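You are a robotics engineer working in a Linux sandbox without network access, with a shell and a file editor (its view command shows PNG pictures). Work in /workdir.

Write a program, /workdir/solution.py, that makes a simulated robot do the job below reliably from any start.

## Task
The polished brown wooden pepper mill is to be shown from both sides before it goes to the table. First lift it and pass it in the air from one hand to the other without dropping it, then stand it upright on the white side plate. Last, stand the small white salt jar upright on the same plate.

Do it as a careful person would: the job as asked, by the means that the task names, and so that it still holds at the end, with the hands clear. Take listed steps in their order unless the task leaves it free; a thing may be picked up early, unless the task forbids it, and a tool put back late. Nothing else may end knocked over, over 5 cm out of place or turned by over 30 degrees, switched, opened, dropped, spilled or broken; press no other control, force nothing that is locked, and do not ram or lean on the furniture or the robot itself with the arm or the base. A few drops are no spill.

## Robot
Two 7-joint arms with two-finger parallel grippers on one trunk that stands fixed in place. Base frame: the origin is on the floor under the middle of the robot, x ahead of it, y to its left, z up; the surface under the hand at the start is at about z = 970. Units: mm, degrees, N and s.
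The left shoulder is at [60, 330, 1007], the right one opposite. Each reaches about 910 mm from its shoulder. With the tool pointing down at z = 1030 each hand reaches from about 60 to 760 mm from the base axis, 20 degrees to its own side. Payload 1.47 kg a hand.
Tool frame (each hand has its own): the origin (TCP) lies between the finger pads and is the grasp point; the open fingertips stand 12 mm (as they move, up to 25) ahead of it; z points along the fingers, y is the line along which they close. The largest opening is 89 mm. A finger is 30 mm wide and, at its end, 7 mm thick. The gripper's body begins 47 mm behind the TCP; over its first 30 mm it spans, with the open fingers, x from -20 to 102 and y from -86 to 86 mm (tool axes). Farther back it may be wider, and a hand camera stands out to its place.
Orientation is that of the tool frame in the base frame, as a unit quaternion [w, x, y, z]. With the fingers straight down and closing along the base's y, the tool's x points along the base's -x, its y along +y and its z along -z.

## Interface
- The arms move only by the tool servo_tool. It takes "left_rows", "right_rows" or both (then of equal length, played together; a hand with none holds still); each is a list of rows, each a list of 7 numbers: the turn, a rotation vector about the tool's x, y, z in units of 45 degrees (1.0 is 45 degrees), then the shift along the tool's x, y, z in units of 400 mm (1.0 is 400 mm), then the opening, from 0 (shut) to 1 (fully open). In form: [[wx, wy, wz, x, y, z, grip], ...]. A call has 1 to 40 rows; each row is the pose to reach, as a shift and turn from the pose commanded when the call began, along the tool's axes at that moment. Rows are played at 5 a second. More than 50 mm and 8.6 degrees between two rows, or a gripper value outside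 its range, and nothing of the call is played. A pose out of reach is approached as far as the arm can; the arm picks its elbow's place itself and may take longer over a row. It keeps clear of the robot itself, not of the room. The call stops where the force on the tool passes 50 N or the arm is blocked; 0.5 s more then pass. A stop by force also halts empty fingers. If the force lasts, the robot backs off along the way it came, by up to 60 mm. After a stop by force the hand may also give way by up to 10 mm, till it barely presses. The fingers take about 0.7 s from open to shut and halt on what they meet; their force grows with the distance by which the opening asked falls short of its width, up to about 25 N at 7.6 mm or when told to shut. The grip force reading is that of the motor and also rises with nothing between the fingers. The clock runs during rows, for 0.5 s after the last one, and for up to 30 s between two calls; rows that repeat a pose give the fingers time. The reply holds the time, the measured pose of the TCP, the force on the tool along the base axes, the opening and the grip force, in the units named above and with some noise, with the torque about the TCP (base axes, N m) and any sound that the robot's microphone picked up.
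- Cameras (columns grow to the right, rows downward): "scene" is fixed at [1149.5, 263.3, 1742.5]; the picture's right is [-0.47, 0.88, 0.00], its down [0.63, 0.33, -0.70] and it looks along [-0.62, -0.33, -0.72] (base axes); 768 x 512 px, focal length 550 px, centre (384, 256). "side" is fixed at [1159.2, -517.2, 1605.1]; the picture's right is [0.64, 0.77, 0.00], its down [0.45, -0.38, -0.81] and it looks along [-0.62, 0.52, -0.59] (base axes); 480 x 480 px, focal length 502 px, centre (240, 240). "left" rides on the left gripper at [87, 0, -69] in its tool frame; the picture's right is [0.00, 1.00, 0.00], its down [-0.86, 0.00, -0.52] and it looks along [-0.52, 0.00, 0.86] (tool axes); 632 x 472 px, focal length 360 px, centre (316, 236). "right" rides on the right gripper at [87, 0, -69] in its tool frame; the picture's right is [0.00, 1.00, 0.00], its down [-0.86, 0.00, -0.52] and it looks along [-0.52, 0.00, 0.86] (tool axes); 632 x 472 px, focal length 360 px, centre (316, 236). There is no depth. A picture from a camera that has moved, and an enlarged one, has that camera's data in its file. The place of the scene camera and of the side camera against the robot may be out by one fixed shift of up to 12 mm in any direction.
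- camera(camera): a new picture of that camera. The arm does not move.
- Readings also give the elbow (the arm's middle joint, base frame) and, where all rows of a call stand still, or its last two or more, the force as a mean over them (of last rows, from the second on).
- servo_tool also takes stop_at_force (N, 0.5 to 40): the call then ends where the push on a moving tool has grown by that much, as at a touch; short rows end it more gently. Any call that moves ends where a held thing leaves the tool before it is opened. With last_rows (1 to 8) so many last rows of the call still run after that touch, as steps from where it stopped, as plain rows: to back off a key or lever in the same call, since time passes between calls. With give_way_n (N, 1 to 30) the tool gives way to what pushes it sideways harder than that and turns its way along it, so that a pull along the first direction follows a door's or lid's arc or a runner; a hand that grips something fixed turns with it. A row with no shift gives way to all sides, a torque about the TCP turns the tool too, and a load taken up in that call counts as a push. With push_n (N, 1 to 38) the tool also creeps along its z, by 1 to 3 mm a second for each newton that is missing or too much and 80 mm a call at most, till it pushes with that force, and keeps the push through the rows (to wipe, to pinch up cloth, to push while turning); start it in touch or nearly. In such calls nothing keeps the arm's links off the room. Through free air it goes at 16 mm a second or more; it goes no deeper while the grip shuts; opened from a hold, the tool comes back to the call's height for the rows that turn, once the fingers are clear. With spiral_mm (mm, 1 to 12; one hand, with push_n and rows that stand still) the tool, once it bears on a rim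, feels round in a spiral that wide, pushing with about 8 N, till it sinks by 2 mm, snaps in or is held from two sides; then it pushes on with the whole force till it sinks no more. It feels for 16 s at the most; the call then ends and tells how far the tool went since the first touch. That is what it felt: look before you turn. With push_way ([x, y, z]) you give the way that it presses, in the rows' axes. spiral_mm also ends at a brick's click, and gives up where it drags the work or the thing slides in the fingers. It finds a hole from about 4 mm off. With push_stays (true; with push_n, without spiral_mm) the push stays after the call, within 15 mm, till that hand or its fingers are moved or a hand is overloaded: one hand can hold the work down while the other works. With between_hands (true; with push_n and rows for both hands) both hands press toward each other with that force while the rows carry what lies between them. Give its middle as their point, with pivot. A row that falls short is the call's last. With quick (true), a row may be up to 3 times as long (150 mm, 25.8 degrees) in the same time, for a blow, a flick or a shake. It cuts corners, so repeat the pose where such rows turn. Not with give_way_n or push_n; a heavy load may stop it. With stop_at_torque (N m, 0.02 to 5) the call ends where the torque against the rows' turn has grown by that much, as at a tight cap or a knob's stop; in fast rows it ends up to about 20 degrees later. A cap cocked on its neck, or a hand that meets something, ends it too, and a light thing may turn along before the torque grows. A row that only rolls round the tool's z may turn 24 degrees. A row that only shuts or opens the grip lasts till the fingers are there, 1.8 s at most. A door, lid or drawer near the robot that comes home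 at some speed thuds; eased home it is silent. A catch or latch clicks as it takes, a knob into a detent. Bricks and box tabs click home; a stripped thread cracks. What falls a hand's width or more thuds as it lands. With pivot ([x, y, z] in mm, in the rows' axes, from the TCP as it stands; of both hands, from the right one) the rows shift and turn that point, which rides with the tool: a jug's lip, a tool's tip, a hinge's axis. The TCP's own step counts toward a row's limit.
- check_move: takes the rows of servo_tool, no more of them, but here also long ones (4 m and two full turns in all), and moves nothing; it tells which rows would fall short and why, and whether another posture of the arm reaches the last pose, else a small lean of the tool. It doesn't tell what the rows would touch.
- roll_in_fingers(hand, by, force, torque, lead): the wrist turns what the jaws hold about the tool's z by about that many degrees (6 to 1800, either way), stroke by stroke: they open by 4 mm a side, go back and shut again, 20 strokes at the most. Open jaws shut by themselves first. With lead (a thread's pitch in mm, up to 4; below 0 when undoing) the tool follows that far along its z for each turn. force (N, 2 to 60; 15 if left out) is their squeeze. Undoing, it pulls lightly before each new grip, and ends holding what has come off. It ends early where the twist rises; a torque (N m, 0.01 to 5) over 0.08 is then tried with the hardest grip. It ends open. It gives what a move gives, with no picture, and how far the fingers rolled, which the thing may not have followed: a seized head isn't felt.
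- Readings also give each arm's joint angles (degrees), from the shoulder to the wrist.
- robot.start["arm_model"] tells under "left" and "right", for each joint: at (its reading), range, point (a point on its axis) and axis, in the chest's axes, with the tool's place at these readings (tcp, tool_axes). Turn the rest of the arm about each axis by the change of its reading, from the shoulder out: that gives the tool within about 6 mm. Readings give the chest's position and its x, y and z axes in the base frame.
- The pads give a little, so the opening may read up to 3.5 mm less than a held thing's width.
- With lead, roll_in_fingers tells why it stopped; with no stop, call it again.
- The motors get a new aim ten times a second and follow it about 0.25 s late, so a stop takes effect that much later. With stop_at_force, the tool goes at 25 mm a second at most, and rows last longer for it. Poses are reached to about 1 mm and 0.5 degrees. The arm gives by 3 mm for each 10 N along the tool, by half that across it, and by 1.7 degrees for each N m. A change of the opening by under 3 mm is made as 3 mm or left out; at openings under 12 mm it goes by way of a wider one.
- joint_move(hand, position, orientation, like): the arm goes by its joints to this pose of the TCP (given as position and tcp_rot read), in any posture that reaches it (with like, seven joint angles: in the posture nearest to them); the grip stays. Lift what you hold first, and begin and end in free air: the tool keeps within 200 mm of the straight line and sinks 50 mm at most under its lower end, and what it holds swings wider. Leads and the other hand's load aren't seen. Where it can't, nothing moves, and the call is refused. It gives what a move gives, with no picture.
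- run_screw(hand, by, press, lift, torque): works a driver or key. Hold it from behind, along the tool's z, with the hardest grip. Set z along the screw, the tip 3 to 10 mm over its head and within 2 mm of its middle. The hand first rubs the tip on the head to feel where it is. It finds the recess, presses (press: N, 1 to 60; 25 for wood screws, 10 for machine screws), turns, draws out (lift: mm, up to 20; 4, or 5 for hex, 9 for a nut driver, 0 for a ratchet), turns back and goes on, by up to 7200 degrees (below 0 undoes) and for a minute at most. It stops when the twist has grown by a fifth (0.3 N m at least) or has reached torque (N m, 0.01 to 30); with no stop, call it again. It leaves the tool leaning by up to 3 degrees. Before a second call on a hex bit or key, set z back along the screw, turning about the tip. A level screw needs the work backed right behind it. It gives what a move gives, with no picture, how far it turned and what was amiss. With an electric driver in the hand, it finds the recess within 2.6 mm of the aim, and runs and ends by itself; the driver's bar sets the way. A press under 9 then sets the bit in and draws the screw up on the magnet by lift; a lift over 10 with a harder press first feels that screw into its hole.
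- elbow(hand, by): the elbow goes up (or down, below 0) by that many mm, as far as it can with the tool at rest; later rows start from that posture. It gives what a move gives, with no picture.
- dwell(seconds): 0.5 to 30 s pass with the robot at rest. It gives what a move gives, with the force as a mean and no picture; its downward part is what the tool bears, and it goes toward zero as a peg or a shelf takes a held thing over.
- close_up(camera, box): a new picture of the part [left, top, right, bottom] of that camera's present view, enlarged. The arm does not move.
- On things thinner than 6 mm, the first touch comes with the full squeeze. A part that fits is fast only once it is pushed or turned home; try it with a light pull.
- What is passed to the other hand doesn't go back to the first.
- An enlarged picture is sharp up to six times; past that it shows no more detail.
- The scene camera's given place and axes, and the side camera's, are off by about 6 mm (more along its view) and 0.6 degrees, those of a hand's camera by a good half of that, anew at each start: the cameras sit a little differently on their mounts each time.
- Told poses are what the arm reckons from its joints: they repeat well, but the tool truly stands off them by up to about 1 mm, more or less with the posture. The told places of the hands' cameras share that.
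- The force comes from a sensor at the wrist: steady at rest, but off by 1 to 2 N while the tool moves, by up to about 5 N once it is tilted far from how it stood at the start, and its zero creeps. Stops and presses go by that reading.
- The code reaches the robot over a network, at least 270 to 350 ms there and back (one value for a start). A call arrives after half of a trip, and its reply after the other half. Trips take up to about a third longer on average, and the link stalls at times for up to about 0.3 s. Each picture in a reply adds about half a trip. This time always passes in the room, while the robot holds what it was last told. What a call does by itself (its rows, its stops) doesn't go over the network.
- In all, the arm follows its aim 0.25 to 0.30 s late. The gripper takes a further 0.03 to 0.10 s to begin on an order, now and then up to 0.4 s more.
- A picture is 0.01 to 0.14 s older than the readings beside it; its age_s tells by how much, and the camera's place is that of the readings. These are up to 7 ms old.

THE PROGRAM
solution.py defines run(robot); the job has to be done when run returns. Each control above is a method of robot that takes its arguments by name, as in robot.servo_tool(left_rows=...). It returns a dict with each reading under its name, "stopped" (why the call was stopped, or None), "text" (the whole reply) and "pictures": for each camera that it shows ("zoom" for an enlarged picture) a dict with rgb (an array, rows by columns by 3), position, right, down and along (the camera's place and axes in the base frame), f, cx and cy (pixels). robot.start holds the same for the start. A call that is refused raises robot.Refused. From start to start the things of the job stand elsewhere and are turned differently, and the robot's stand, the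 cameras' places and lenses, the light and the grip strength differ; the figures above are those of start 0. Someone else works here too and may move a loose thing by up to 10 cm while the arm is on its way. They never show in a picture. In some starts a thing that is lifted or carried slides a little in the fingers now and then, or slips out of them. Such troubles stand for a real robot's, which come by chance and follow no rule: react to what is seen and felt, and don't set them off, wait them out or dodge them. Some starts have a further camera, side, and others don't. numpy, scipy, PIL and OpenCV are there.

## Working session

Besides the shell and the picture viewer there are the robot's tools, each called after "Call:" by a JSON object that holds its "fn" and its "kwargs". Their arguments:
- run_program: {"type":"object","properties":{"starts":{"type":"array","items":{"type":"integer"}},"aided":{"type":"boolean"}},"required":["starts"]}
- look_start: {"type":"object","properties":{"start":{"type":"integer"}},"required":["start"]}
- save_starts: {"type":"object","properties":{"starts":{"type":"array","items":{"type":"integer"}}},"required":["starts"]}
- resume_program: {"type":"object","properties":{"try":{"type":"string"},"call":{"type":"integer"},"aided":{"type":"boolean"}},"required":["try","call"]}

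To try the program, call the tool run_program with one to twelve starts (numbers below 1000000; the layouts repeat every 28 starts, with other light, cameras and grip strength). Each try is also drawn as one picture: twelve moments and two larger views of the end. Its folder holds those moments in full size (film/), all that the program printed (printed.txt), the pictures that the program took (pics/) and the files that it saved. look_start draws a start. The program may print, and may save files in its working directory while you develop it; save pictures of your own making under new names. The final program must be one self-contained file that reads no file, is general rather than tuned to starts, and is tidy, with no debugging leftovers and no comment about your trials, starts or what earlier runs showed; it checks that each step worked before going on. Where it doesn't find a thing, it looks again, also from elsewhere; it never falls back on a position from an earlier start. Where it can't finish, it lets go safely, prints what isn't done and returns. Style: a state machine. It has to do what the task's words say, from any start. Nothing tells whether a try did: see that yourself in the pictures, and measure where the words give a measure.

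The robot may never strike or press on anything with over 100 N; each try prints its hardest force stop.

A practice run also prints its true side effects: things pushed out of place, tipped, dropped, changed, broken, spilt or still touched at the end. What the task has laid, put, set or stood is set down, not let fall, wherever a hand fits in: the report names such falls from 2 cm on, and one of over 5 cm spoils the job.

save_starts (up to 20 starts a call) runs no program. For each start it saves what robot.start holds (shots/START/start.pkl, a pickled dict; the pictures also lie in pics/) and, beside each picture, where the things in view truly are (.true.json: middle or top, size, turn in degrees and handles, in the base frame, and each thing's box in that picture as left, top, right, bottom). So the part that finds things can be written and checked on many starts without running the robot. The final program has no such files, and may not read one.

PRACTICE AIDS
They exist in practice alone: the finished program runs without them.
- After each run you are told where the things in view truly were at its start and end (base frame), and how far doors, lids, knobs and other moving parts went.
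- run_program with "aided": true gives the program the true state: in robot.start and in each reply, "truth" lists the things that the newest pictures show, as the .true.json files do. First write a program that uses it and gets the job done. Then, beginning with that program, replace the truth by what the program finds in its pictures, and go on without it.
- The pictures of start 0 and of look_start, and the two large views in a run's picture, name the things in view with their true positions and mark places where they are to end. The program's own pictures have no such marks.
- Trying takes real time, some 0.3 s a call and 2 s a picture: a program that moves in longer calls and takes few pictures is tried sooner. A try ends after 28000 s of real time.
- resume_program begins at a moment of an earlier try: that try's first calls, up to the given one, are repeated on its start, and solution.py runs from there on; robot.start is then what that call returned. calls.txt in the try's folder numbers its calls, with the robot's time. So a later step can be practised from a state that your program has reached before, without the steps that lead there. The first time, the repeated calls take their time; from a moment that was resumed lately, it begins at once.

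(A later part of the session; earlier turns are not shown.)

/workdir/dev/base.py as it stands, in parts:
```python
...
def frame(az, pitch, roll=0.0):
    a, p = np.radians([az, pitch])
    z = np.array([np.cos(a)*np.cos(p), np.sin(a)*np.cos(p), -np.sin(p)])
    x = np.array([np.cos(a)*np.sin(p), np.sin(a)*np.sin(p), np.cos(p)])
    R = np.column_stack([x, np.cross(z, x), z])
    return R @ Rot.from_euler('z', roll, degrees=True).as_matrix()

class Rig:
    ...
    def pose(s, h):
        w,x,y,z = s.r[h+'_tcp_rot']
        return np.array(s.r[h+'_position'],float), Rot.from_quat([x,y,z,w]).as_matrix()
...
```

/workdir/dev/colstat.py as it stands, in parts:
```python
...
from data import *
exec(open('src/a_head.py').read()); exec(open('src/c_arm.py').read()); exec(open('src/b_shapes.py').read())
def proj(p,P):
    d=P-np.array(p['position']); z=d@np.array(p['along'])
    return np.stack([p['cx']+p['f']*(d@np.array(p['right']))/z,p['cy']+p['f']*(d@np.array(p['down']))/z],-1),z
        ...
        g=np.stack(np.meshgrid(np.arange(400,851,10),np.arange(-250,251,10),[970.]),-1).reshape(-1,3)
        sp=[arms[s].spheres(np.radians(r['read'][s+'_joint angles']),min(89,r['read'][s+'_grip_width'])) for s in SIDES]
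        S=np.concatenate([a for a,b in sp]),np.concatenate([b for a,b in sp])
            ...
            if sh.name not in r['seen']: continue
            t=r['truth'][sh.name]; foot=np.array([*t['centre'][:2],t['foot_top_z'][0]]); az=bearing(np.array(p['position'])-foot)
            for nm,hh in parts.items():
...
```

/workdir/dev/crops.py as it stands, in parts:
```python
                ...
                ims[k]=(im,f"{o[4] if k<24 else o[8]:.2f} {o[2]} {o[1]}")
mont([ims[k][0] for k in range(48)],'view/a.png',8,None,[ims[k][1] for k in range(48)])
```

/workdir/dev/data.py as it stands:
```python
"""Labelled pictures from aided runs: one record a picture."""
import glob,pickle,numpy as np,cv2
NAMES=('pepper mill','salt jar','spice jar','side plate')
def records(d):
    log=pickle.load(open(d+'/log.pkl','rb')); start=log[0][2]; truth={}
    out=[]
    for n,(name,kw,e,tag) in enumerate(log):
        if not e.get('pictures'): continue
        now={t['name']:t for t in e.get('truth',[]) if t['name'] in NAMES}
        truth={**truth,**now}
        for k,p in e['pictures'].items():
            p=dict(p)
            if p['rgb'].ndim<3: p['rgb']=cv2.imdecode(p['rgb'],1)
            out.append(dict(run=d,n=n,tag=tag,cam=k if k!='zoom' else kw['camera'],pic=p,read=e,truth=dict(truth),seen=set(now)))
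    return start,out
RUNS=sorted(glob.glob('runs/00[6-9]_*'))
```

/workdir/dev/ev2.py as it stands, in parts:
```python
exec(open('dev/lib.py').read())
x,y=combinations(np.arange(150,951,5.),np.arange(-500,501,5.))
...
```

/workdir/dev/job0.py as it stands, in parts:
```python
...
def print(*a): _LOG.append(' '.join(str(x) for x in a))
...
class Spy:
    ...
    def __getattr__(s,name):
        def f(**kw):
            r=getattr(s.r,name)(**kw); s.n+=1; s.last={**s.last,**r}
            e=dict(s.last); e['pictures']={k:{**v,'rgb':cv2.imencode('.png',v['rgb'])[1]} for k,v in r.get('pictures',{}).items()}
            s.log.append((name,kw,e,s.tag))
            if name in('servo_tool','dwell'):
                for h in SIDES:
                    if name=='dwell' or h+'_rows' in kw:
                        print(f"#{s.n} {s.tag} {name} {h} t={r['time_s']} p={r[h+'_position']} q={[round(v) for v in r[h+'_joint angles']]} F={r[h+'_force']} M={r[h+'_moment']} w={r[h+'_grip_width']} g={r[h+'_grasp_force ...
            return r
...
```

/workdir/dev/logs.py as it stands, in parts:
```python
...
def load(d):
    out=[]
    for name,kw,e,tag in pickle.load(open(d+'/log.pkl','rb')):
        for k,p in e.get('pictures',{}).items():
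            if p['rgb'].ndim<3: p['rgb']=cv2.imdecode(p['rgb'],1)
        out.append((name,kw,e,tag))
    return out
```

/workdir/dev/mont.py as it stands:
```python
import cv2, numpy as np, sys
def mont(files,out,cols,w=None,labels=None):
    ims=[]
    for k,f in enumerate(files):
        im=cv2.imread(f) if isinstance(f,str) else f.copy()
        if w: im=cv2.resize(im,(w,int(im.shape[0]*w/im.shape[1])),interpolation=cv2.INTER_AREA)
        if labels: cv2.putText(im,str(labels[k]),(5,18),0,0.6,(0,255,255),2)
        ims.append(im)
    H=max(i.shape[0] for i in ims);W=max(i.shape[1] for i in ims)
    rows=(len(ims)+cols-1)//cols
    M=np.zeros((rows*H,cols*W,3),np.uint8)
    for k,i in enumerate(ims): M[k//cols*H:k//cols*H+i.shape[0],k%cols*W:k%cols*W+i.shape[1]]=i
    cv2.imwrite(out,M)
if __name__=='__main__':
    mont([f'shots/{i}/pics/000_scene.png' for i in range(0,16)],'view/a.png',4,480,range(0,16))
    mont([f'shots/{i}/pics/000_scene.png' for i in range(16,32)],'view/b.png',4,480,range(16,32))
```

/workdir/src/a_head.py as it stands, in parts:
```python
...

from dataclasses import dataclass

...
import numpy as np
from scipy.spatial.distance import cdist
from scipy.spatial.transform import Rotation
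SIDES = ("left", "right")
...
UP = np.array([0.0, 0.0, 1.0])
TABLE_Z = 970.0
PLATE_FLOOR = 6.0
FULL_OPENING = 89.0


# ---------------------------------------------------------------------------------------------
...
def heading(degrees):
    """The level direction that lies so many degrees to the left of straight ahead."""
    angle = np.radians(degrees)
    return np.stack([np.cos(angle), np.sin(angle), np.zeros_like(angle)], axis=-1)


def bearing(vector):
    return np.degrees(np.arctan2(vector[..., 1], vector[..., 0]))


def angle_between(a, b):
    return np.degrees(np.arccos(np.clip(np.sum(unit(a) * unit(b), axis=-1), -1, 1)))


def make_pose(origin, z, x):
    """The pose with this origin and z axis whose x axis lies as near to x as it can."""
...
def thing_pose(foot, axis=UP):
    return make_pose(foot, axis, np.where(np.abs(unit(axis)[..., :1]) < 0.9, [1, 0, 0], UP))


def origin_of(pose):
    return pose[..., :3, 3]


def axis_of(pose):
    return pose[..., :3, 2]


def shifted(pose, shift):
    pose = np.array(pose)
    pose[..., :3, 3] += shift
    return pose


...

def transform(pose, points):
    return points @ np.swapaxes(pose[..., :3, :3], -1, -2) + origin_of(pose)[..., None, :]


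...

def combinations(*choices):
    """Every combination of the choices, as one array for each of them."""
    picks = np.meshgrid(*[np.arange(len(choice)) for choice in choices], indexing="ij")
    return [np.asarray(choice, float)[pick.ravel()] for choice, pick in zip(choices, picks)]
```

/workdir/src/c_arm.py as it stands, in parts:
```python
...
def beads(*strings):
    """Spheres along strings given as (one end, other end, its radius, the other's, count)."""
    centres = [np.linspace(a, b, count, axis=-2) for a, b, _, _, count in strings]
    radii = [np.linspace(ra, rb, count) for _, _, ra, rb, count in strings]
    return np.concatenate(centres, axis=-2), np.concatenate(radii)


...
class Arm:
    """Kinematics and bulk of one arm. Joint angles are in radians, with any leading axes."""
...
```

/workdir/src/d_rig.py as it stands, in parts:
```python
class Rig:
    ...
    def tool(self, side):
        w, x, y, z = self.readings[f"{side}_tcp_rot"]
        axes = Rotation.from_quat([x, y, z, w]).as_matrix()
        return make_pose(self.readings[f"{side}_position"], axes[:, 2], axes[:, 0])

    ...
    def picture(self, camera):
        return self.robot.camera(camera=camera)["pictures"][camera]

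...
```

```bash
cd /workdir && cat > src/b_shapes.py <<'E'
# ---------------------------------------------------------------------------------------------
# The things
# ---------------------------------------------------------------------------------------------

# A colour is a range each of brightness, redness and yellowness. All three are logarithms taken
# against the table's wood in the same camera, which cancels that camera's gain and colour cast.
BROWN = ((-1.7, -0.45), (0.08, 0.35), (-0.3, 0.4))
CHINA = ((0.2, 1.2), (-0.35, -0.12), (-0.6, -0.22))
PALE = ((-0.5, 1.0), (-0.3, -0.07), (-0.55, -0.18))
YELLOW = ((-1.0, 0.6), (-0.1, 0.3), (0.55, 2.5))
RED = ((-1.5, 0.2), (0.45, 1.5), (-0.3, 0.6))
COLOUR_SLACK = np.float32([0.35, 0.1, 0.12])


class Shape:
    """A solid of revolution: its radius at several heights, its colours and the seams round it."""

    OUTLINE_STEP = 14.0

    def __init__(self, name, height, profile, colours, seams=()):
        self.name = name
        self.height = height
        self.heights, self.radii = np.array(profile, float).T
        self.radius = self.radii.max()
        self.colours = np.float32(colours)
        self.seams = [heading(np.linspace(-60, 60, 7)) * radius + UP * level for level, radius in seams]
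        self.slopes = np.concatenate([[1e3], np.diff(self.radii) / np.diff(self.heights), [-1e3]])
        # An outline runs round part of a ring, up to the next ring, round part of that, and so on.
        lengths = np.insert(2.5 * self.radii, np.arange(1, len(profile)), np.diff(self.heights))
        pieces = np.ceil(lengths / self.OUTLINE_STEP).astype(int)
        places = np.concatenate([[0], np.cumsum(np.repeat(1 / pieces, pieces))])
        self.subdivision = np.maximum(0, 1 - np.abs(places - np.arange(2 * len(profile))[:, None]))

    def width_at(self, height):
        return 2 * np.interp(height, self.heights, self.radii)

    def middle(self, pose):
        return origin_of(pose) + axis_of(pose) * self.height / 2

    def gap(self, pose, centres, radii):
        """The distance from spheres to the cylinder that encloses the thing."""
        offset = centres - self.middle(pose)
        along = offset @ axis_of(pose)
        across = np.sqrt(np.maximum(np.sum(offset ** 2, axis=-1) - along ** 2, 0))
        return np.hypot(np.maximum(across - self.radius, 0), np.maximum(np.abs(along) - self.height / 2, 0)) - radii

    def spheres(self, pose):
        inset = 0.6 * self.radius
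        centres, radii = beads(((0, 0, inset), (0, 0, self.height - inset), self.radius, self.radius, 6))
        return transform(pose, centres), radii

    def lines(self, poses, eye):
        """For each pose, points along the outline that an eye sees and along each seam."""
        poses = make_pose(origin_of(poses), axis_of(poses), eye - origin_of(poses))
        away, _, above = np.einsum("nij,ni->jn", poses[:, :3, :3], eye - origin_of(poses))[..., None]
        ring = np.minimum(np.arange(len(self.slopes)), len(self.radii) - 1)
        grazing = (self.radii[ring] + self.slopes * (above - self.heights[ring])) / np.maximum(away, 1e-3)
        angles = np.repeat(np.arccos(np.clip(grazing, -1, 1)), 2, axis=1)[:, 1:-1] @ self.subdivision
        radii, heights = np.repeat([self.radii, self.heights], 2, axis=1) @ self.subdivision
        half = np.stack(np.broadcast_arrays(radii * np.cos(angles), radii * np.sin(angles), heights), axis=-1)
        outline = np.concatenate([half, half[:, -2::-1] * [1, -1, 1]], axis=1)
        return [transform(poses, line) for line in [outline] + self.seams]

    def likeness(self, colours):
        """From 0 to 1, how well colours match one of the thing's own."""
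        colours = colours[..., None, :]
        excess = (colours - np.clip(colours, self.colours[..., 0], self.colours[..., 1])) / COLOUR_SLACK
        return np.exp(-np.sum(excess ** 2, axis=-1).min(axis=-1))


MILL = Shape("pepper mill", 180, [(0, 27.5), (120, 22.3), (154, 23.7), (164, 18)], [BROWN])
SALT = Shape("salt jar", 89, [(1, 24), (58, 24), (89, 20.5)], [PALE], [(72, 20.5), (89, 20.5)])
SPICE = Shape("spice jar", 103, [(1, 21.5), (74, 21), (103, 19.5)], [YELLOW, RED], [(84, 19.5), (103, 19.5)])
PLATE = Shape("side plate", 20, [(17, 100), (19.5, 100)], [CHINA])
SHAPES = (PLATE, MILL, SPICE, SALT)


E
cat > src/f_view.py <<'E'
# ---------------------------------------------------------------------------------------------
# Seeing
# ---------------------------------------------------------------------------------------------

class View:
    """One picture, which tells how well it bears out a thing in any pose."""

    CONTRAST_UNIT = np.float32([0.35, 0.14, 0.2])
    CHANCE_MATCH = 0.3

    def __init__(self, picture, on_hand, wood=None):
        self.eye = np.array(picture["position"], float)
        self.axes = np.array([picture["right"], picture["down"], picture["along"]], float)
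        self.focal = picture["f"]
        self.centre = np.array([picture["cx"], picture["cy"]]) - 0.5
        self.on_hand = on_hand
        logs = np.log(cv2.GaussianBlur(np.float32(picture["rgb"]), (0, 0), 0.7) + 6)
        self.colours = logs @ np.float32([[1 / 3, 1, 0], [1 / 3, -1, 1], [1 / 3, 0, -1]])
        self.clear_to = np.full(logs.shape[:2], np.inf, np.float32)
        self.wood = self.table_colour() if wood is None else wood
        self.colours -= self.wood

    def project(self, points):
        seen = (points - self.eye) @ self.axes.T
        depths = np.maximum(seen[..., 2], 1.0)
        return np.float32(self.centre + self.focal * seen[..., :2] / depths[..., None]), np.float32(depths)

    def sample(self, pixels):
        return cv2.remap(self.colours, pixels, None, cv2.INTER_LINEAR, borderMode=cv2.BORDER_REPLICATE)

    def shows(self, pixels, depths):
        return cv2.remap(self.clear_to, pixels, None, cv2.INTER_NEAREST) > depths

    def error(self, point):
        """By how much the camera's mounting is apt to misplace this point."""
        return (0.55 if self.on_hand else 1.0) * np.hypot(6, 0.0105 * np.linalg.norm(point - self.eye))

    def table_colour(self):
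        x, y = combinations(np.arange(400, 851, 10), np.arange(-250, 251, 10))
        pixels, depths = self.project(np.column_stack([x, y, np.full_like(x, TABLE_Z)])[None])
        return np.median(self.sample(pixels)[self.shows(pixels, depths)], axis=0)

    def blocked_by(self, bodies):
        """This view without what lies in or behind some bodies, each given as spheres."""
        centres, radii = (np.concatenate(part) for part in zip(*bodies))
        pixels, depths = self.project(centres)
        sizes = self.focal * radii * np.linalg.norm(centres - self.eye, axis=1) / depths ** 2 + 2
        view = copy.copy(self)
        view.clear_to = self.clear_to.copy()
        for k in np.argsort(radii - depths):
            if depths[k] > 1.5 * radii[k] and np.abs(pixels[k]).max() < 5000:
                cv2.circle(view.clear_to, pixels[k].astype(int).tolist(), int(sizes[k]), float(depths[k] - radii[k]), -1)
        return view

    def edges(self, lines, slack):
        """The pixels of lines, how clearly an edge runs there, and their lengths, all and in sight."""
        pixels, depths = self.project(lines)
        tangents = np.gradient(pixels, axis=1)
        lengths = np.linalg.norm(tangents, axis=-1) + 1e-6
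        along = tangents * (np.maximum(slack * self.focal / depths, 1.3) / lengths)[..., None]
        across = along[..., ::-1] * np.float32([-1, 1])
        step, ripple = (np.sum(((self.sample(pixels + way) - self.sample(pixels - way)) / self.CONTRAST_UNIT) ** 2, axis=-1)
                        for way in (across, along))
        in_sight = self.shows(pixels + across, depths) & self.shows(pixels - across, depths)
        return pixels, (step - ripple) / (step + ripple + 0.2), lengths, lengths * in_sight

    def match(self, shape, poses, slack):
        """For each pose, how well the picture fits the thing there and what share of it is in sight."""
        outline, *seams = (self.edges(line, slack) for line in shape.lines(poses, self.eye))
        pixels, edges, lengths, weights = outline
        middle = np.sum(pixels * lengths[..., None], axis=1) / lengths.sum(axis=1)[:, None]
        fill = weighted_mean(shape.likeness(self.sample(0.55 * pixels + 0.45 * middle[:, None])), weights)
        share = weights.sum(axis=1) / lengths.sum(axis=1)
        for _, seam_edges, _, seam_weights in seams:
            edges, weights = np.hstack([edges, seam_edges]), np.hstack([weights, 2 * seam_weights])
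        return weighted_mean(edges, weights) * np.sqrt(fill), share

    def evidence(self, shape, poses, slack):
        """For each pose: above 0 where the picture speaks for it, below where against, else 0."""
        pixels, depths = self.project(transform(poses, np.outer(np.linspace(*shape.heights[[0, -1]], 6), UP)))
        in_sight = self.shows(pixels, depths)
        fits, shares = np.zeros(len(poses)), in_sight.mean(axis=1)
        promising = np.flatnonzero(weighted_mean(shape.likeness(self.sample(pixels)), in_sight) > 0.2)
        if len(poses) < 2000: promising = np.arange(len(poses))
        for first in range(0, len(promising), 1000):
            some = promising[first:first + 1000]
            fits[some], shares[some] = self.match(shape, poses[some], slack)
        return (fits - self.CHANCE_MATCH) * np.clip(2 * shares - 0.5, 0, 1)


def weighted_mean(values, weights):
    return np.sum(values * weights, axis=-1) / (np.sum(weights, axis=-1) + 1e-6)


E
sed -i 's/^from dataclasses import dataclass/import copy\nfrom dataclasses import dataclass/; s/^from scipy.spatial.distance import cdist/from scipy.ndimage import grey_dilation\nfrom scipy.spatial.distance import cdist/' src/a_head.py
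cat > dev/lib.py <<'E'
import sys; sys.path.insert(0,'dev')
import pickle,glob,time,os
from data import *
from mont import mont
for f in ('a_head','c_arm','b_shapes','f_view','g_find'):
    if os.path.exists(f'src/{f}.py'): exec(open(f'src/{f}.py').read())
def true_pose(t): return thing_pose([*t['centre'][:2],t['foot_top_z'][0]])
def tool_of(rd,s):
    w,x,y,z=rd[s+'_tcp_rot']; a=Rotation.from_quat([x,y,z,w]).as_matrix(); return make_pose(rd[s+'_position'],a[:,2],a[:,0])
def views(d):
    start,R=records(d); arms={s:Arm(start,s) for s in SIDES}; wood={}
    for r in R:
        v=View(r['pic'],r['cam'] in SIDES,wood.get(r['cam'])); wood[r['cam']]=v.wood
        r['robot']=[arms[s].spheres(np.radians(r['read'][s+'_joint angles']),min(89,r['read'][s+'_grip_width'])) for s in SIDES]
        yield r,v
def blocked(r,v,sh):
    return v.blocked_by(r['robot']+[o.spheres(true_pose(r['truth'][o.name])) for o in (MILL,SALT,SPICE) if o is not sh and o.name in r['truth']])
def draw(v,rgb,shape,pose,col=(0,255,0),S=1):
    for line in shape.lines(pose[None],v.eye):
        px,e,l,w=v.edges(line,3)
        for p,ee,ww in zip(px[0],e[0],w[0]):
            if np.abs(p).max()>4000: continue
            cv2.circle(rgb,tuple(int(x*16) for x in (p+.5)*S-.5),20,((0,255,0) if ee>.4 else (0,255,255)) if ww>0 else (0,0,255),-1,cv2.LINE_AA,4)
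pc=lambda a:np.percentile(a,[0,2,10,50,90,98,100]).round(2).tolist() if len(a) else []
E
cat > dev/ev3.py <<'E'
exec(open('dev/lib.py').read())
t=np.arange(-12,13,3.); D=np.stack(np.meshgrid(t,t,[0.]),-1).reshape(-1,3)
t=np.arange(-28,29,4.); DF=np.stack(np.meshgrid(t,t,[0.]),-1).reshape(-1,3)
t=np.arange(-9,10,3.); D3=np.stack(np.meshgrid(t,t,t),-1).reshape(-1,3)
out=[]
for d in RUNS[int(sys.argv[1])::2]:
    for k,(r,v0) in enumerate(views(d)):
        for sh in SHAPES:
            if sh.name not in r['truth']: continue
            v=blocked(r,v0,sh); p=true_pose(r['truth'][sh.name]); air=p[2,3]>985
            if air and sh.name not in r['seen']: continue
            dd=(D3 if air else D) if v.on_hand else DF
            f,s=v.match(sh,shifted(np.repeat(p[None],len(dd),0),dd),3); e=(f-.3)*np.clip(2*s-.5,0,1); b=e.argmax()
            out.append((d,k,r['n'],r['tag'],r['cam'],sh.name,f[b],v.match(sh,p[None],3)[1][0],e[b],p[2,3]))
pickle.dump(out,open(f'view/ev3_{sys.argv[1]}.pkl','wb'))
E
cat > dev/ev3s.py <<'E'
import pickle,numpy as np
O=pickle.load(open('view/ev3_0.pkl','rb'))+pickle.load(open('view/ev3_1.pkl','rb'))
pc=lambda a:np.percentile(a,[0,10,50,90]).round(2).tolist() if len(a) else []
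for k in sorted({o[1] for o in O}):
    A=[o for o in O if o[1]==k]; s=f"{k} {A[0][2]} {A[0][3][:12]} {A[0][4]}"
    for nm in ('pepper mill','salt jar','side plate'):
        V=[o[6] for o in A if o[5]==nm and o[7]>.5]; s+=f" | {nm[:4]} {len(V)} {pc(V)}"
    print(s)
print('spice',pc([o[6] for o in O if o[5]=='spice jar' and o[7]>.5]))
E
export OMP_NUM_THREADS=1 OPENBLAS_NUM_THREADS=1; time (python dev/ev3.py 0 & python dev/ev3.py 1; wait); python dev/ev3s.py
```

```text
0 0  scene | pepp 37 [0.69, 0.8, 0.85, 0.88] | salt 37 [0.37, 0.44, 0.58, 0.7] | side 37 [0.91, 0.95, 0.96, 0.97]
1 0  right | pepp 27 [0.57, 0.67, 0.8, 0.89] | salt 25 [0.53, 0.68, 0.72, 0.77] | side 27 [0.6, 0.81, 0.95, 0.98]
2 0  left | pepp 23 [0.72, 0.78, 0.84, 0.88] | salt 33 [0.46, 0.62, 0.68, 0.73] | side 30 [0.79, 0.91, 0.97, 0.98]
3 0  side | pepp 37 [0.71, 0.8, 0.84, 0.89] | salt 36 [0.39, 0.42, 0.5, 0.67] | side 37 [0.93, 0.95, 0.97, 0.97]
4 1  scene | pepp 37 [0.7, 0.8, 0.85, 0.88] | salt 37 [0.36, 0.44, 0.58, 0.7] | side 37 [0.91, 0.95, 0.97, 0.97]
5 4 rest left | pepp 33 [0.76, 0.81, 0.86, 0.91] | salt 34 [0.46, 0.59, 0.65, 0.72] | side 37 [0.92, 0.96, 0.97, 0.97]
6 5 rest right | pepp 32 [0.58, 0.7, 0.81, 0.9] | salt 34 [0.54, 0.63, 0.72, 0.79] | side 37 [0.75, 0.96, 0.97, 0.98]
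7 6 rest scene | pepp 37 [0.77, 0.8, 0.85, 0.87] | salt 37 [0.37, 0.44, 0.58, 0.69] | side 37 [0.91, 0.95, 0.96, 0.97]
8 8 pick pepper  left | pepp 37 [0.36, 0.45, 0.51, 0.61] | salt 18 [0.56, 0.58, 0.69, 0.75] | side 15 [0.81, 0.92, 0.98, 0.98]
9 9 pick pepper  scene | pepp 37 [0.76, 0.8, 0.85, 0.9] | salt 36 [0.3, 0.43, 0.58, 0.67] | side 37 [0.8, 0.94, 0.97, 0.98]
10 11 pick pepper  left | pepp 37 [0.42, 0.46, 0.56, 0.69] | salt 16 [0.56, 0.62, 0.69, 0.74] | side 7 [0.87, 0.93, 0.97, 0.97]
11 13 pick pepper  left | pepp 37 [0.39, 0.42, 0.46, 0.54] | salt 10 [0.52, 0.59, 0.72, 0.73] | side 4 [0.96, 0.96, 0.97, 0.97]
12 15 pick pepper  left | pepp 20 [0.4, 0.42, 0.47, 0.53] | salt 19 [0.55, 0.66, 0.71, 0.79] | side 18 [0.96, 0.97, 0.97, 0.98]
13 17 pick pepper  left | pepp 21 [0.41, 0.44, 0.54, 0.61] | salt 10 [0.62, 0.64, 0.67, 0.79] | side 26 [0.92, 0.95, 0.97, 0.98]
14 19 present left | pepp 35 [0.61, 0.7, 0.77, 0.9] | salt 33 [0.28, 0.36, 0.58, 0.7] | side 37 [0.71, 0.94, 0.96, 0.98]
15 20 present scene | pepp 37 [0.61, 0.7, 0.77, 0.83] | salt 23 [0.43, 0.54, 0.66, 0.73] | side 7 [0.76, 0.83, 0.92, 0.97]
16 22 take right | pepp 13 [0.52, 0.55, 0.63, 0.75] | salt 1 [0.73, 0.73, 0.73, 0.73] | side 0 []
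17 24 take right | pepp 20 [0.11, 0.49, 0.63, 0.87] | salt 28 [0.25, 0.3, 0.58, 0.69] | side 35 [0.68, 0.93, 0.96, 0.97]
18 25 take scene | pepp 37 [0.38, 0.41, 0.54, 0.59] | salt 23 [0.43, 0.6, 0.68, 0.76] | side 27 [0.7, 0.83, 0.96, 0.98]
19 31 take left | pepp 37 [0.46, 0.57, 0.65, 0.72] | salt 6 [0.0, 0.15, 0.69, 0.73] | side 2 [0.91, 0.91, 0.93, 0.94]
20 32 take right | pepp 37 [0.46, 0.51, 0.58, 0.72] | salt 3 [0.52, 0.53, 0.55, 0.67] | side 0 []
21 35 place pepper right | pepp 33 [0.54, 0.65, 0.74, 0.83] | salt 22 [0.3, 0.44, 0.59, 0.72] | side 32 [0.72, 0.87, 0.93, 0.97]
22 36 place pepper scene | pepp 25 [0.7, 0.71, 0.75, 0.85] | salt 29 [0.44, 0.63, 0.72, 0.79] | side 37 [0.79, 0.88, 0.96, 0.97]
23 37 place pepper left | pepp 36 [0.23, 0.33, 0.44, 0.54] | salt 1 [0.67, 0.67, 0.67, 0.67] | side 1 [0.96, 0.96, 0.96, 0.96]
24 39 place pepper right | pepp 37 [0.59, 0.66, 0.75, 0.81] | salt 1 [0.55, 0.55, 0.55, 0.55] | side 8 [0.57, 0.66, 0.75, 0.79]
25 41 place pepper right | pepp 37 [0.45, 0.49, 0.53, 0.59] | salt 6 [0.36, 0.46, 0.62, 0.68] | side 1 [0.82, 0.82, 0.82, 0.82]
26 43 place pepper right | pepp 35 [0.54, 0.69, 0.82, 0.86] | salt 27 [0.35, 0.39, 0.58, 0.72] | side 33 [0.69, 0.77, 0.81, 0.88]
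27 45 place pepper right | pepp 2 [0.76, 0.77, 0.81, 0.85] | salt 36 [0.7, 0.76, 0.8, 0.83] | side 15 [0.79, 0.88, 0.95, 0.97]
28 47 place pepper right | pepp 37 [0.5, 0.71, 0.82, 0.87] | salt 36 [0.36, 0.42, 0.58, 0.71] | side 36 [0.69, 0.78, 0.82, 0.88]
29 48 place pepper scene | pepp 1 [0.82, 0.82, 0.82, 0.82] | salt 37 [0.43, 0.64, 0.7, 0.78] | side 2 [0.82, 0.83, 0.89, 0.94]
30 50 pick salt ja right | pepp 0 [] | salt 37 [0.63, 0.64, 0.75, 0.83] | side 0 []
31 51 pick salt ja scene | pepp 2 [0.82, 0.82, 0.86, 0.89] | salt 36 [0.45, 0.66, 0.73, 0.79] | side 11 [0.83, 0.87, 0.94, 0.97]
32 53 pick salt ja right | pepp 36 [0.55, 0.58, 0.63, 0.67] | salt 37 [0.39, 0.47, 0.57, 0.66] | side 0 []
33 55 pick salt ja right | pepp 36 [0.59, 0.75, 0.83, 0.87] | salt 34 [-0.1, 0.03, 0.41, 0.55] | side 36 [0.65, 0.71, 0.8, 0.86]
34 57 pick salt ja right | pepp 36 [0.66, 0.8, 0.83, 0.88] | salt 36 [0.33, 0.38, 0.5, 0.65] | side 36 [0.72, 0.86, 0.88, 0.9]
35 59 pick salt ja right | pepp 0 [] | salt 37 [0.4, 0.44, 0.5, 0.61] | side 0 []
36 61 place salt j right | pepp 1 [0.68, 0.68, 0.68, 0.68] | salt 37 [0.42, 0.43, 0.52, 0.61] | side 36 [0.53, 0.7, 0.91, 0.95]
37 62 place salt j scene | pepp 37 [0.49, 0.53, 0.57, 0.62] | salt 37 [0.42, 0.57, 0.67, 0.72] | side 37 [0.7, 0.91, 0.94, 0.95]
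38 63 place salt j left | pepp 37 [0.55, 0.73, 0.82, 0.86] | salt 35 [0.38, 0.42, 0.49, 0.58] | side 37 [0.66, 0.72, 0.81, 0.86]
39 65 place salt j right | pepp 36 [0.67, 0.76, 0.81, 0.86] | salt 37 [0.47, 0.48, 0.54, 0.6] | side 36 [0.78, 0.86, 0.9, 0.94]
40 67 place salt j right | pepp 36 [0.7, 0.78, 0.83, 0.88] | salt 37 [0.44, 0.49, 0.54, 0.6] | side 36 [0.8, 0.85, 0.89, 0.94]
41 69 place salt j right | pepp 0 [] | salt 1 [0.54, 0.54, 0.54, 0.54] | side 0 []
42 71 place salt j right | pepp 0 [] | salt 1 [0.43, 0.43, 0.43, 0.43] | side 1 [0.93, 0.93, 0.93, 0.93]
43 73 place salt j right | pepp 1 [0.65, 0.65, 0.65, 0.65] | salt 1 [0.55, 0.55, 0.55, 0.55] | side 1 [0.94, 0.94, 0.94, 0.94]
44 75 place salt j scene | pepp 1 [0.73, 0.73, 0.73, 0.73] | salt 1 [0.51, 0.51, 0.51, 0.51] | side 1 [0.8, 0.8, 0.8, 0.8]
45 76 place salt j left | pepp 1 [0.81, 0.81, 0.81, 0.81] | salt 1 [0.53, 0.53, 0.53, 0.53] | side 1 [0.88, 0.88, 0.88, 0.88]
46 77 place salt j right | pepp 1 [0.78, 0.78, 0.78, 0.78] | salt 1 [0.54, 0.54, 0.54, 0.54] | side 1 [0.95, 0.95, 0.95, 0.95]
spice [-0.0, 0.52, 0.63, 0.76]
real	0m30.931s
user	0m57.884s
sys	0m1.860s
```

```bash
cd /workdir && cat > dev/v2.py <<'E'
exec(open('dev/lib.py').read())
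t=np.arange(-9,10,1.5); D=np.stack(np.meshgrid(t,t,[0.]),-1).reshape(-1,3)
ims=[];lab=[]
for d in RUNS[3::9]:
    for k,(r,v0) in enumerate(views(d)):
        if k not in (8,11,18,20,23,25): continue
        sh=MILL; v=blocked(r,v0,sh); p=true_pose(r['truth'][sh.name])
        P=shifted(np.repeat(p[None],len(D),0),D); f,s=v.match(sh,P,3); b=f.argmax()
        px,e,l,w=v.edges(sh.lines(P[b][None],v.eye)[0],3); E=weighted_mean(e,w)[0]
        im=r['pic']['rgb'][...,::-1].copy(); draw(v,im,sh,P[b])
        c=(px[0].min(0)+px[0].max(0))/2; R=int(min((px[0].max(0)-px[0].min(0)).max()*.6,260))
        ims.append(cv2.resize(cv2.getRectSubPix(im,(2*R,2*R),tuple(map(float,c))),(320,320))); lab.append(f'{k} f{f[b]:.2f} e{E:.2f} fill{(f[b]/E)**2:.2f} s{s[b]:.2f}')
mont(ims,'view/a.png',6,None,lab)
E
python dev/v2.py
```

```text
(no output)
```

View /workdir/view/a.png

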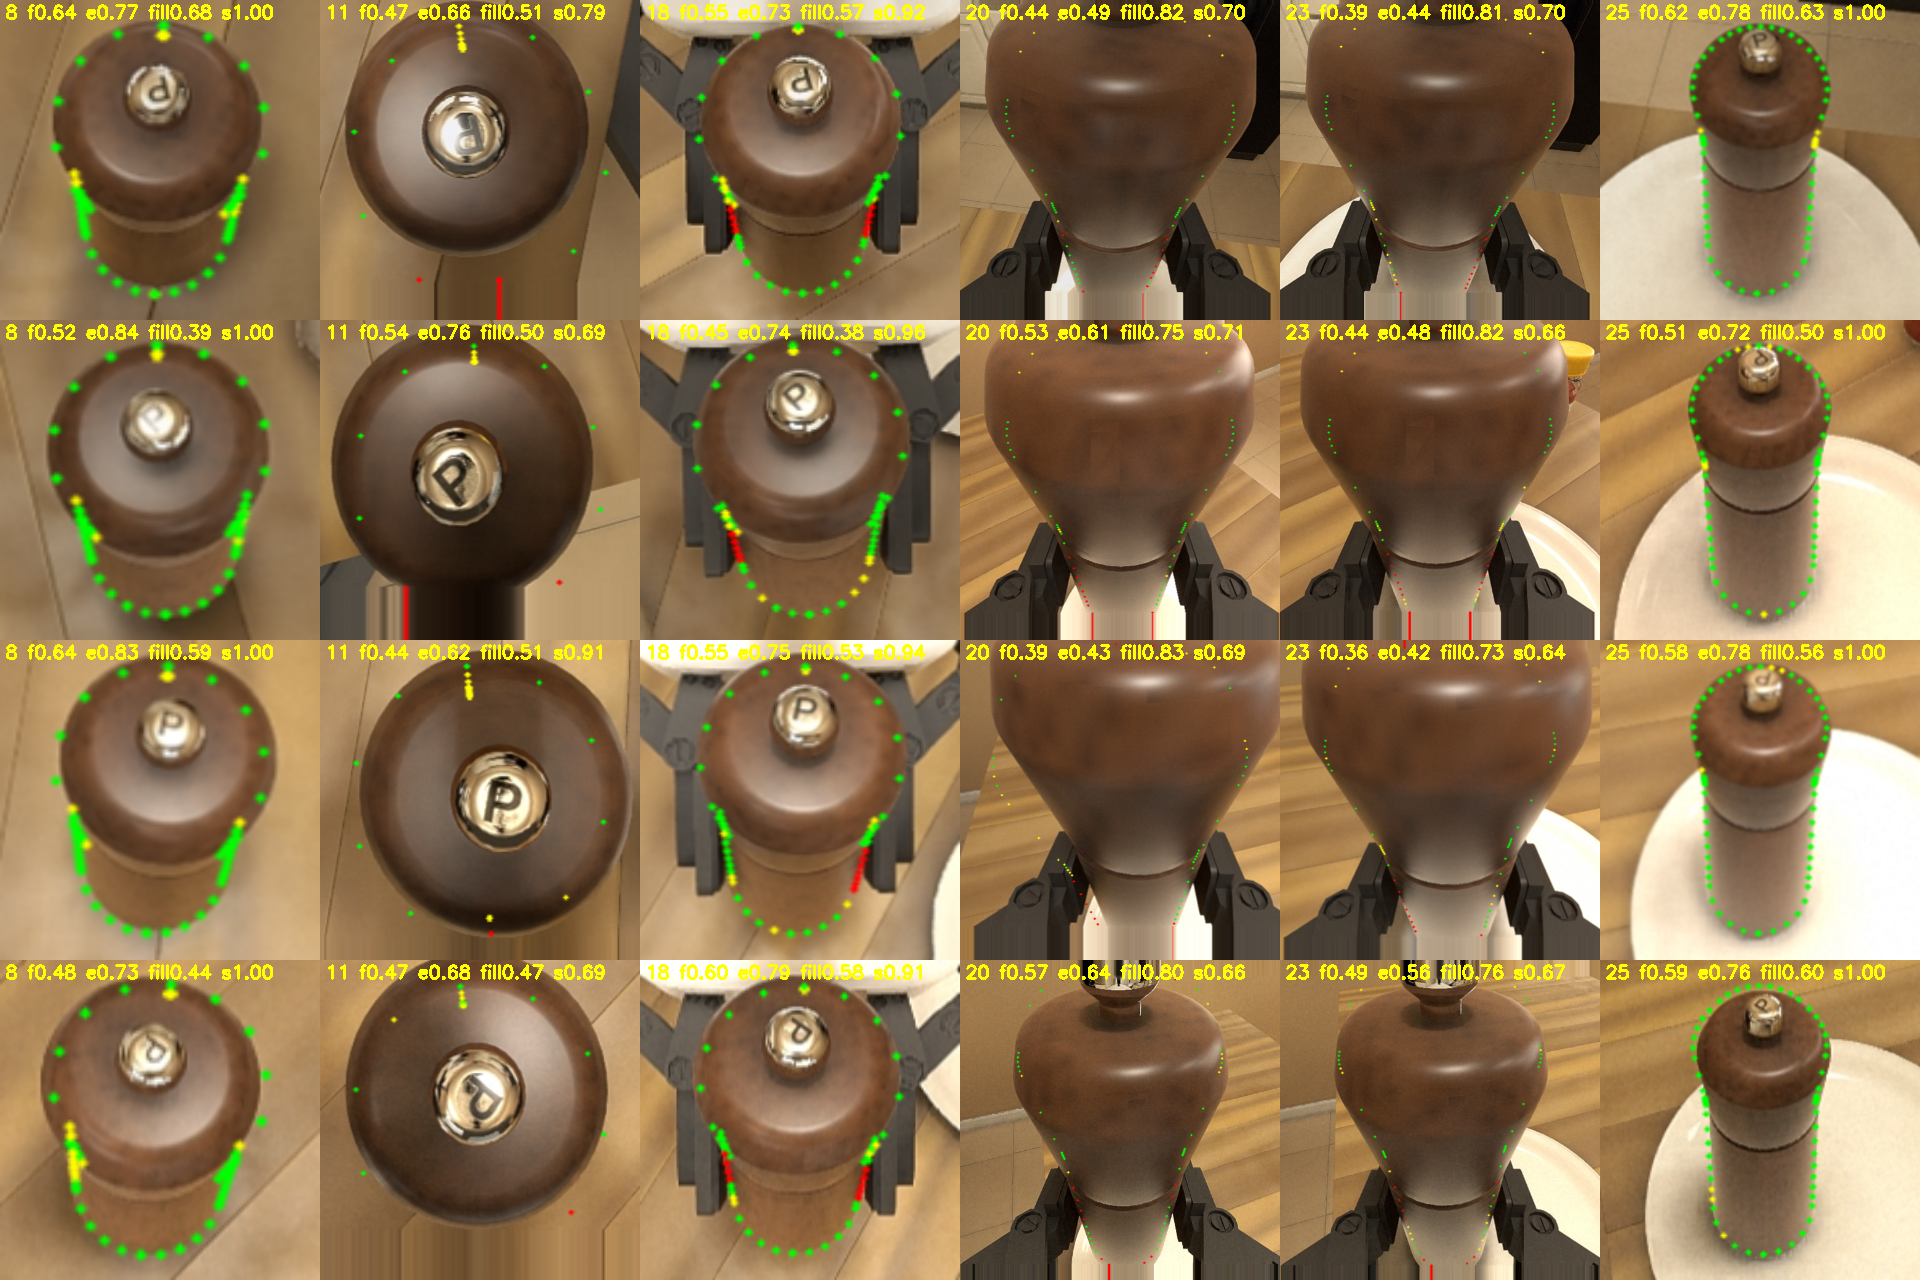

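```bash
cd /workdir && python - <<'E'
s=open('src/a_head.py').read()
s=s.replace('''def transform(pose, points):''','''def turned(pose, pivot, degrees):
    """The pose turned about a point by rotation vectors in the base frame."""
    turns = Rotation.from_rotvec(degrees, degrees=True).as_matrix()
    moved = turns @ shifted(pose, -pivot)[:3]
    return make_pose(moved[..., 3] + pivot, moved[..., 2], moved[..., 0])


def transform(pose, points):''')
s=s.replace('''    pose = np.array(pose)
    pose[..., :3, 3] += shift
    return pose
''','''    change = np.zeros(np.shape(shift)[:-1] + (4, 4))
    change[..., :3, 3] = shift
    return pose + change
''')
s=s.replace('''def combinations(''','''def weighted_mean(values, weights):
    return np.sum(values * weights, axis=-1) / (np.sum(weights, axis=-1) + 1e-6)


def combinations(''')
s=s.replace('''def shifted(pose, shift):''','''def is_upright(pose):
    return angle_between(axis_of(pose), UP) < 20


def level_distance(a, b):
    return np.linalg.norm((a - b)[..., :2], axis=-1)


def shifted(pose, shift):''')
s=s.replace('FULL_OPENING = 89.0','FULL_OPENING = 89.0\nWORK_MIDDLE = np.array([550.0, 0.0, TABLE_Z])\nWORK_REACH = (440, 560, 0)')
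open('src/a_head.py','w').write(s)
s=open('src/f_view.py').read()
s=s[:s.index('def weighted_mean')]
s=s.replace('0.55 * pixels + 0.45 * middle','0.7 * pixels + 0.3 * middle').replace('np.sqrt(fill)','fill ** 0.4')
s=s.replace('''        if len(poses) < 2000: promising = np.arange(len(poses))
''','')
s=s.replace('''        pixels, depths = self.project(transform(poses, np.outer(np.linspace(*shape.heights[[0, -1]], 6), UP)))
''','''        pixels, depths = self.project(transform(poses, shape.probes))
''').replace('in_sight) > 0.2)','in_sight) > 0.15)')
open('src/f_view.py','w').write(s)
s=open('src/b_shapes.py').read()
s=s.replace('''        self.slopes =''','''        levels = np.linspace(self.heights[0], self.heights[-1], 8)
        self.probes = 0.3 * self.width_at(levels)[:, None] * heading(135 * np.arange(8)) + np.outer(levels, UP)
        self.slopes =''')
open('src/b_shapes.py','w').write(s)
E
cat > src/g_find.py <<'E'
@dataclass
class Sighting:
    pose: np.ndarray
    evidence: float
    error: float


class Finder:
    """Locates one thing in several views at once, allowing each camera its mounting error."""

    DOUBT = 0.03  # The evidence that makes a pose less likely by a factor of e.
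    FINE, COARSE = 4.0, 8.0

    def __init__(self, shape, views):
        self.shape = shape
        self.views = views

    def scan(self, variants, axes, reach, step):
        """Shifts variants of a pose over a grid; gives the poses and each view's evidence for them."""
        ticks = [step * np.arange(-(limit // step), limit // step + 1) for limit in reach]
        shifts = np.stack(np.meshgrid(*ticks, indexing="ij"), axis=-1) @ axes
        poses = shifted(variants[:, None, None, None], shifts)
        fields = []
        for view in self.views:
            field = np.reshape([view.evidence(self.shape, some.reshape(-1, 4, 4), 0.75 * step) for some in poses],
                               poses.shape[:4])
            steps = view.error(origin_of(variants[0])) / step
            penalty = -self.DOUBT / 2 * (np.arange(-int(3 * steps), int(3 * steps) + 1) / steps) ** 2
            for layout in ((1, -1, 1, 1), (1, 1, -1, 1), (1, 1, 1, -1)):
                field = grey_dilation(field, structure=penalty.reshape(layout), mode="nearest")
            fields.append(field)
        return poses, np.array(fields)

    def conclude(self, poses, fields, unlikeliness=0.0):
        total = fields.sum(axis=0) - self.DOUBT * unlikeliness
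        weights = np.exp((total - total.max()) / self.DOUBT).ravel()
        mean = weights @ poses.reshape(-1, 16) / weights.sum()
        pose = thing_pose(mean[[3, 7, 11]], mean[[2, 6, 10]])
        support = fields.reshape(len(fields), -1)[:, total.argmax()]
        errors = np.array([view.error(origin_of(pose)) for view in self.views])
        return Sighting(pose, support.sum(), (np.sum(errors[support > 0.05] ** -2) + 1e-4) ** -0.5)

    def standing_near(self, foot):
        return self.conclude(*self.scan(thing_pose(foot)[None], np.eye(3), (40, 40, 0), self.FINE))

    def lying_near(self, pose):
        swings, tips = combinations([-10, -5, 0, 5, 10], [-8, 0, 8])
        middle = self.shape.middle(pose)
        level = heading(bearing(axis_of(pose)))
        variants = turned(thing_pose(middle - level * self.shape.height / 2, level), middle,
                          np.outer(swings, UP) + np.outer(tips, np.cross(UP, level)))
        poses, fields = self.scan(variants, np.eye(3), (28, 28, 12), self.FINE)
        afloat = self.shape.middle(poses)[..., 2] - self.shape.radius - TABLE_Z
        return self.conclude(poses, fields, np.abs(afloat) / np.where(afloat > -3, 8, 1))

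    def in_hand(self, tool, expected):
        """A held thing can slide and swing only in the plane between the pads."""
        swings = np.arange(-30, 31, 5)
        variants = turned(expected, origin_of(tool), np.outer(swings, tool[:3, 1]))
        poses, fields = self.scan(variants, tool[:3, :3].T, (28, 16, 28), self.FINE)
        slides = (origin_of(poses) - origin_of(variants)[:, None, None, None]) @ tool[:3, :3]
        unlikeliness = np.sum((slides / [8, 1, 8]) ** 2, axis=-1) + (swings[:, None, None, None] / 8) ** 2
        return self.conclude(poses, fields, np.sqrt(1 + unlikeliness))

    def likely_places(self, lying, count=3):
        """The poses on the table, well apart, that the views speak for most."""
        if lying:
            axes = heading(np.arange(0, 360, 12))
            variants = thing_pose(WORK_MIDDLE + UP * self.shape.radius - axes * self.shape.height / 2, axes)
        else:
            variants = thing_pose(WORK_MIDDLE)[None]
        poses, fields = self.scan(variants, np.eye(3), WORK_REACH, self.COARSE)
        poses, total = poses.reshape(-1, 4, 4), fields.sum(axis=0).ravel()
        for _ in range(count):
            best = poses[total.argmax()]
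            yield best
            total[level_distance(origin_of(poses), origin_of(best)) < 45] = -np.inf


E
cat > dev/ev4.py <<'E'
exec(open('dev/lib.py').read())
out=[]
for d in RUNS[int(sys.argv[1])::2]:
    RV=list(views(d))[:8]
    for name,idx in (('start',(0,1,2,3)),('start-noside',(0,1,2)),('rest-noside',(5,6,7))):
        found={}
        for sh in SHAPES:
            vs=[RV[i][1].blocked_by(RV[i][0]['robot']+[o.spheres(p) for o,p in found.items() if o is not PLATE]) for i in idx]
            t=time.time(); F=Finder(sh,vs); S=[F.standing_near(origin_of(p)) for p in F.likely_places(False)]; t=time.time()-t
            s=max(S,key=lambda s:s.evidence)
            if s.evidence>.3: found[sh]=s.pose
            tr=RV[-1][0]['truth'].get(sh.name)
            if tr is None: print(d,'no truth',sh.name,origin_of(s.pose).round(),round(s.evidence,2)); continue
            err=[np.linalg.norm(origin_of(q.pose)-origin_of(true_pose(tr))) for q in S]
            out.append((d,name,sh.name,s.evidence,s.error,err[S.index(s) if 0 else int(np.argmax([q.evidence for q in S]))],max([q.evidence for q,e in zip(S,err) if e>45],default=-1),t))
pickle.dump(out,open(f'view/ev4_{sys.argv[1]}.pkl','wb'))
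E
cat > dev/ev4s.py <<'E'
import pickle,numpy as np
O=pickle.load(open('view/ev4_0.pkl','rb'))+pickle.load(open('view/ev4_1.pkl','rb'))
pc=lambda a:np.percentile(a,[0,10,50,90,100]).round(2).tolist() if len(a) else []
for g in ('start','start-noside','rest-noside'):
  for nm in ('pepper mill','salt jar','spice jar','side plate'):
    A=[o for o in O if o[1]==g and o[2]==nm]; print(g,nm,len(A),'ev',pc([o[3] for o in A]),'err',pc([o[5] for o in A])[2:],'sig',pc([o[4] for o in A])[2:],'false',pc([o[6] for o in A])[2:],'t',np.mean([o[7] for o in A]).round(2))
E
export OMP_NUM_THREADS=1 OPENBLAS_NUM_THREADS=1; time (python dev/ev4.py 0 & python dev/ev4.py 1; wait); python dev/ev4s.py
```

```text
runs/007_start2 no truth spice jar [ 699. -289.  970.] 0.67
runs/007_start2 no truth spice jar [ 700. -292.  970.] 0.4
runs/007_start2 no truth spice jar [ 699. -308.  970.] 1.01
runs/009_start26 no truth spice jar [742.  -4. 970.] 1.07
runs/009_start26 no truth spice jar [744.  -4. 970.] 0.78
runs/009_start26 no truth spice jar [727.  -4. 970.] 1.07
runs/009_start302 no truth spice jar [ 666. -135.  970.] 0.92
runs/009_start302 no truth spice jar [ 666. -136.  970.] 0.61
runs/009_start302 no truth spice jar [ 674. -135.  970.] 0.77
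runs/006_start0 no truth spice jar [ 749. -287.  970.] 1.0
runs/006_start0 no truth spice jar [ 749. -288.  970.] 0.65
runs/006_start0 no truth spice jar [ 748. -282.  970.] 0.98
runs/007_start10 no truth spice jar [ 648. -256.  970.] 1.18
runs/007_start10 no truth spice jar [ 648. -256.  970.] 0.93
runs/007_start10 no truth spice jar [ 648. -259.  970.] 1.02
runs/007_start12 no truth spice jar [857. 118. 970.] 0.95
runs/007_start12 no truth spice jar [859. 118. 970.] 0.7
runs/007_start12 no truth spice jar [850. 123. 970.] 0.93
runs/008_start24 no truth spice jar [777. -32. 970.] 0.75
runs/008_start24 no truth spice jar [781. -31. 970.] 0.48
runs/008_start24 no truth spice jar [772. -37. 970.] 0.78
start pepper mill 37 ev [0.9, 1.23, 1.8, 2.06, 2.15] err [2.59, 6.94, 10.91] sig [3.0, 3.83, 4.45] false [-1.0, -1.0, 0.46] t 0.49
start salt jar 37 ev [0.57, 0.74, 1.1, 1.41, 1.51] err [4.4, 7.07, 8.44] sig [2.97, 3.82, 4.64] false [0.03, 0.13, 0.25] t 0.55
start spice jar 30 ev [0.39, 0.67, 0.92, 1.16, 1.3] err [4.49, 8.27, 13.84] sig [3.43, 4.63, 11.04] false [0.0, 0.0, 0.14] t 0.19
start side plate 37 ev [1.74, 1.97, 2.22, 2.55, 2.66] err [3.66, 6.41, 8.9] sig [3.15, 4.14, 4.38] false [-1.0, -1.0, -1.0] t 0.62
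start-noside pepper mill 37 ev [0.54, 0.76, 1.26, 1.52, 1.6] err [2.6, 7.21, 27.13] sig [3.1, 4.02, 12.28] false [-1.0, 0.1, 0.47] t 0.34
start-noside salt jar 37 ev [0.44, 0.53, 0.89, 1.13, 1.21] err [4.19, 7.21, 8.57] sig [3.05, 4.0, 4.85] false [0.04, 0.12, 0.17] t 0.36
start-noside spice jar 30 ev [0.16, 0.38, 0.56, 0.84, 0.89] err [4.45, 10.1, 22.84] sig [3.58, 5.08, 13.4] false [0.0, 0.1, 0.2] t 0.14
start-noside side plate 37 ev [1.08, 1.31, 1.56, 1.89, 2.0] err [3.82, 6.84, 11.66] sig [3.27, 4.32, 4.67] false [-1.0, -0.6, 0.03] t 0.47
rest-noside pepper mill 37 ev [0.82, 1.06, 1.55, 1.61, 1.65] err [3.36, 6.71, 10.68] sig [3.35, 3.47, 3.49] false [-1.0, 0.18, 0.52] t 0.37
rest-noside salt jar 37 ev [0.49, 0.63, 0.91, 1.14, 1.21] err [3.96, 6.54, 8.95] sig [3.4, 4.61, 4.71] false [0.05, 0.09, 0.11] t 0.46
rest-noside spice jar 30 ev [0.37, 0.69, 0.88, 1.02, 1.06] err [2.89, 6.38, 8.9] sig [3.45, 3.54, 3.62] false [0.0, 0.0, 0.0] t 0.14
rest-noside side plate 37 ev [1.73, 1.82, 1.95, 1.99, 2.0] err [3.33, 6.93, 9.21] sig [3.59, 3.76, 3.87] false [-1.0, -1.0, 0.02] t 0.53
real	1m44.427s
user	3m15.837s
sys	0m3.737s
```

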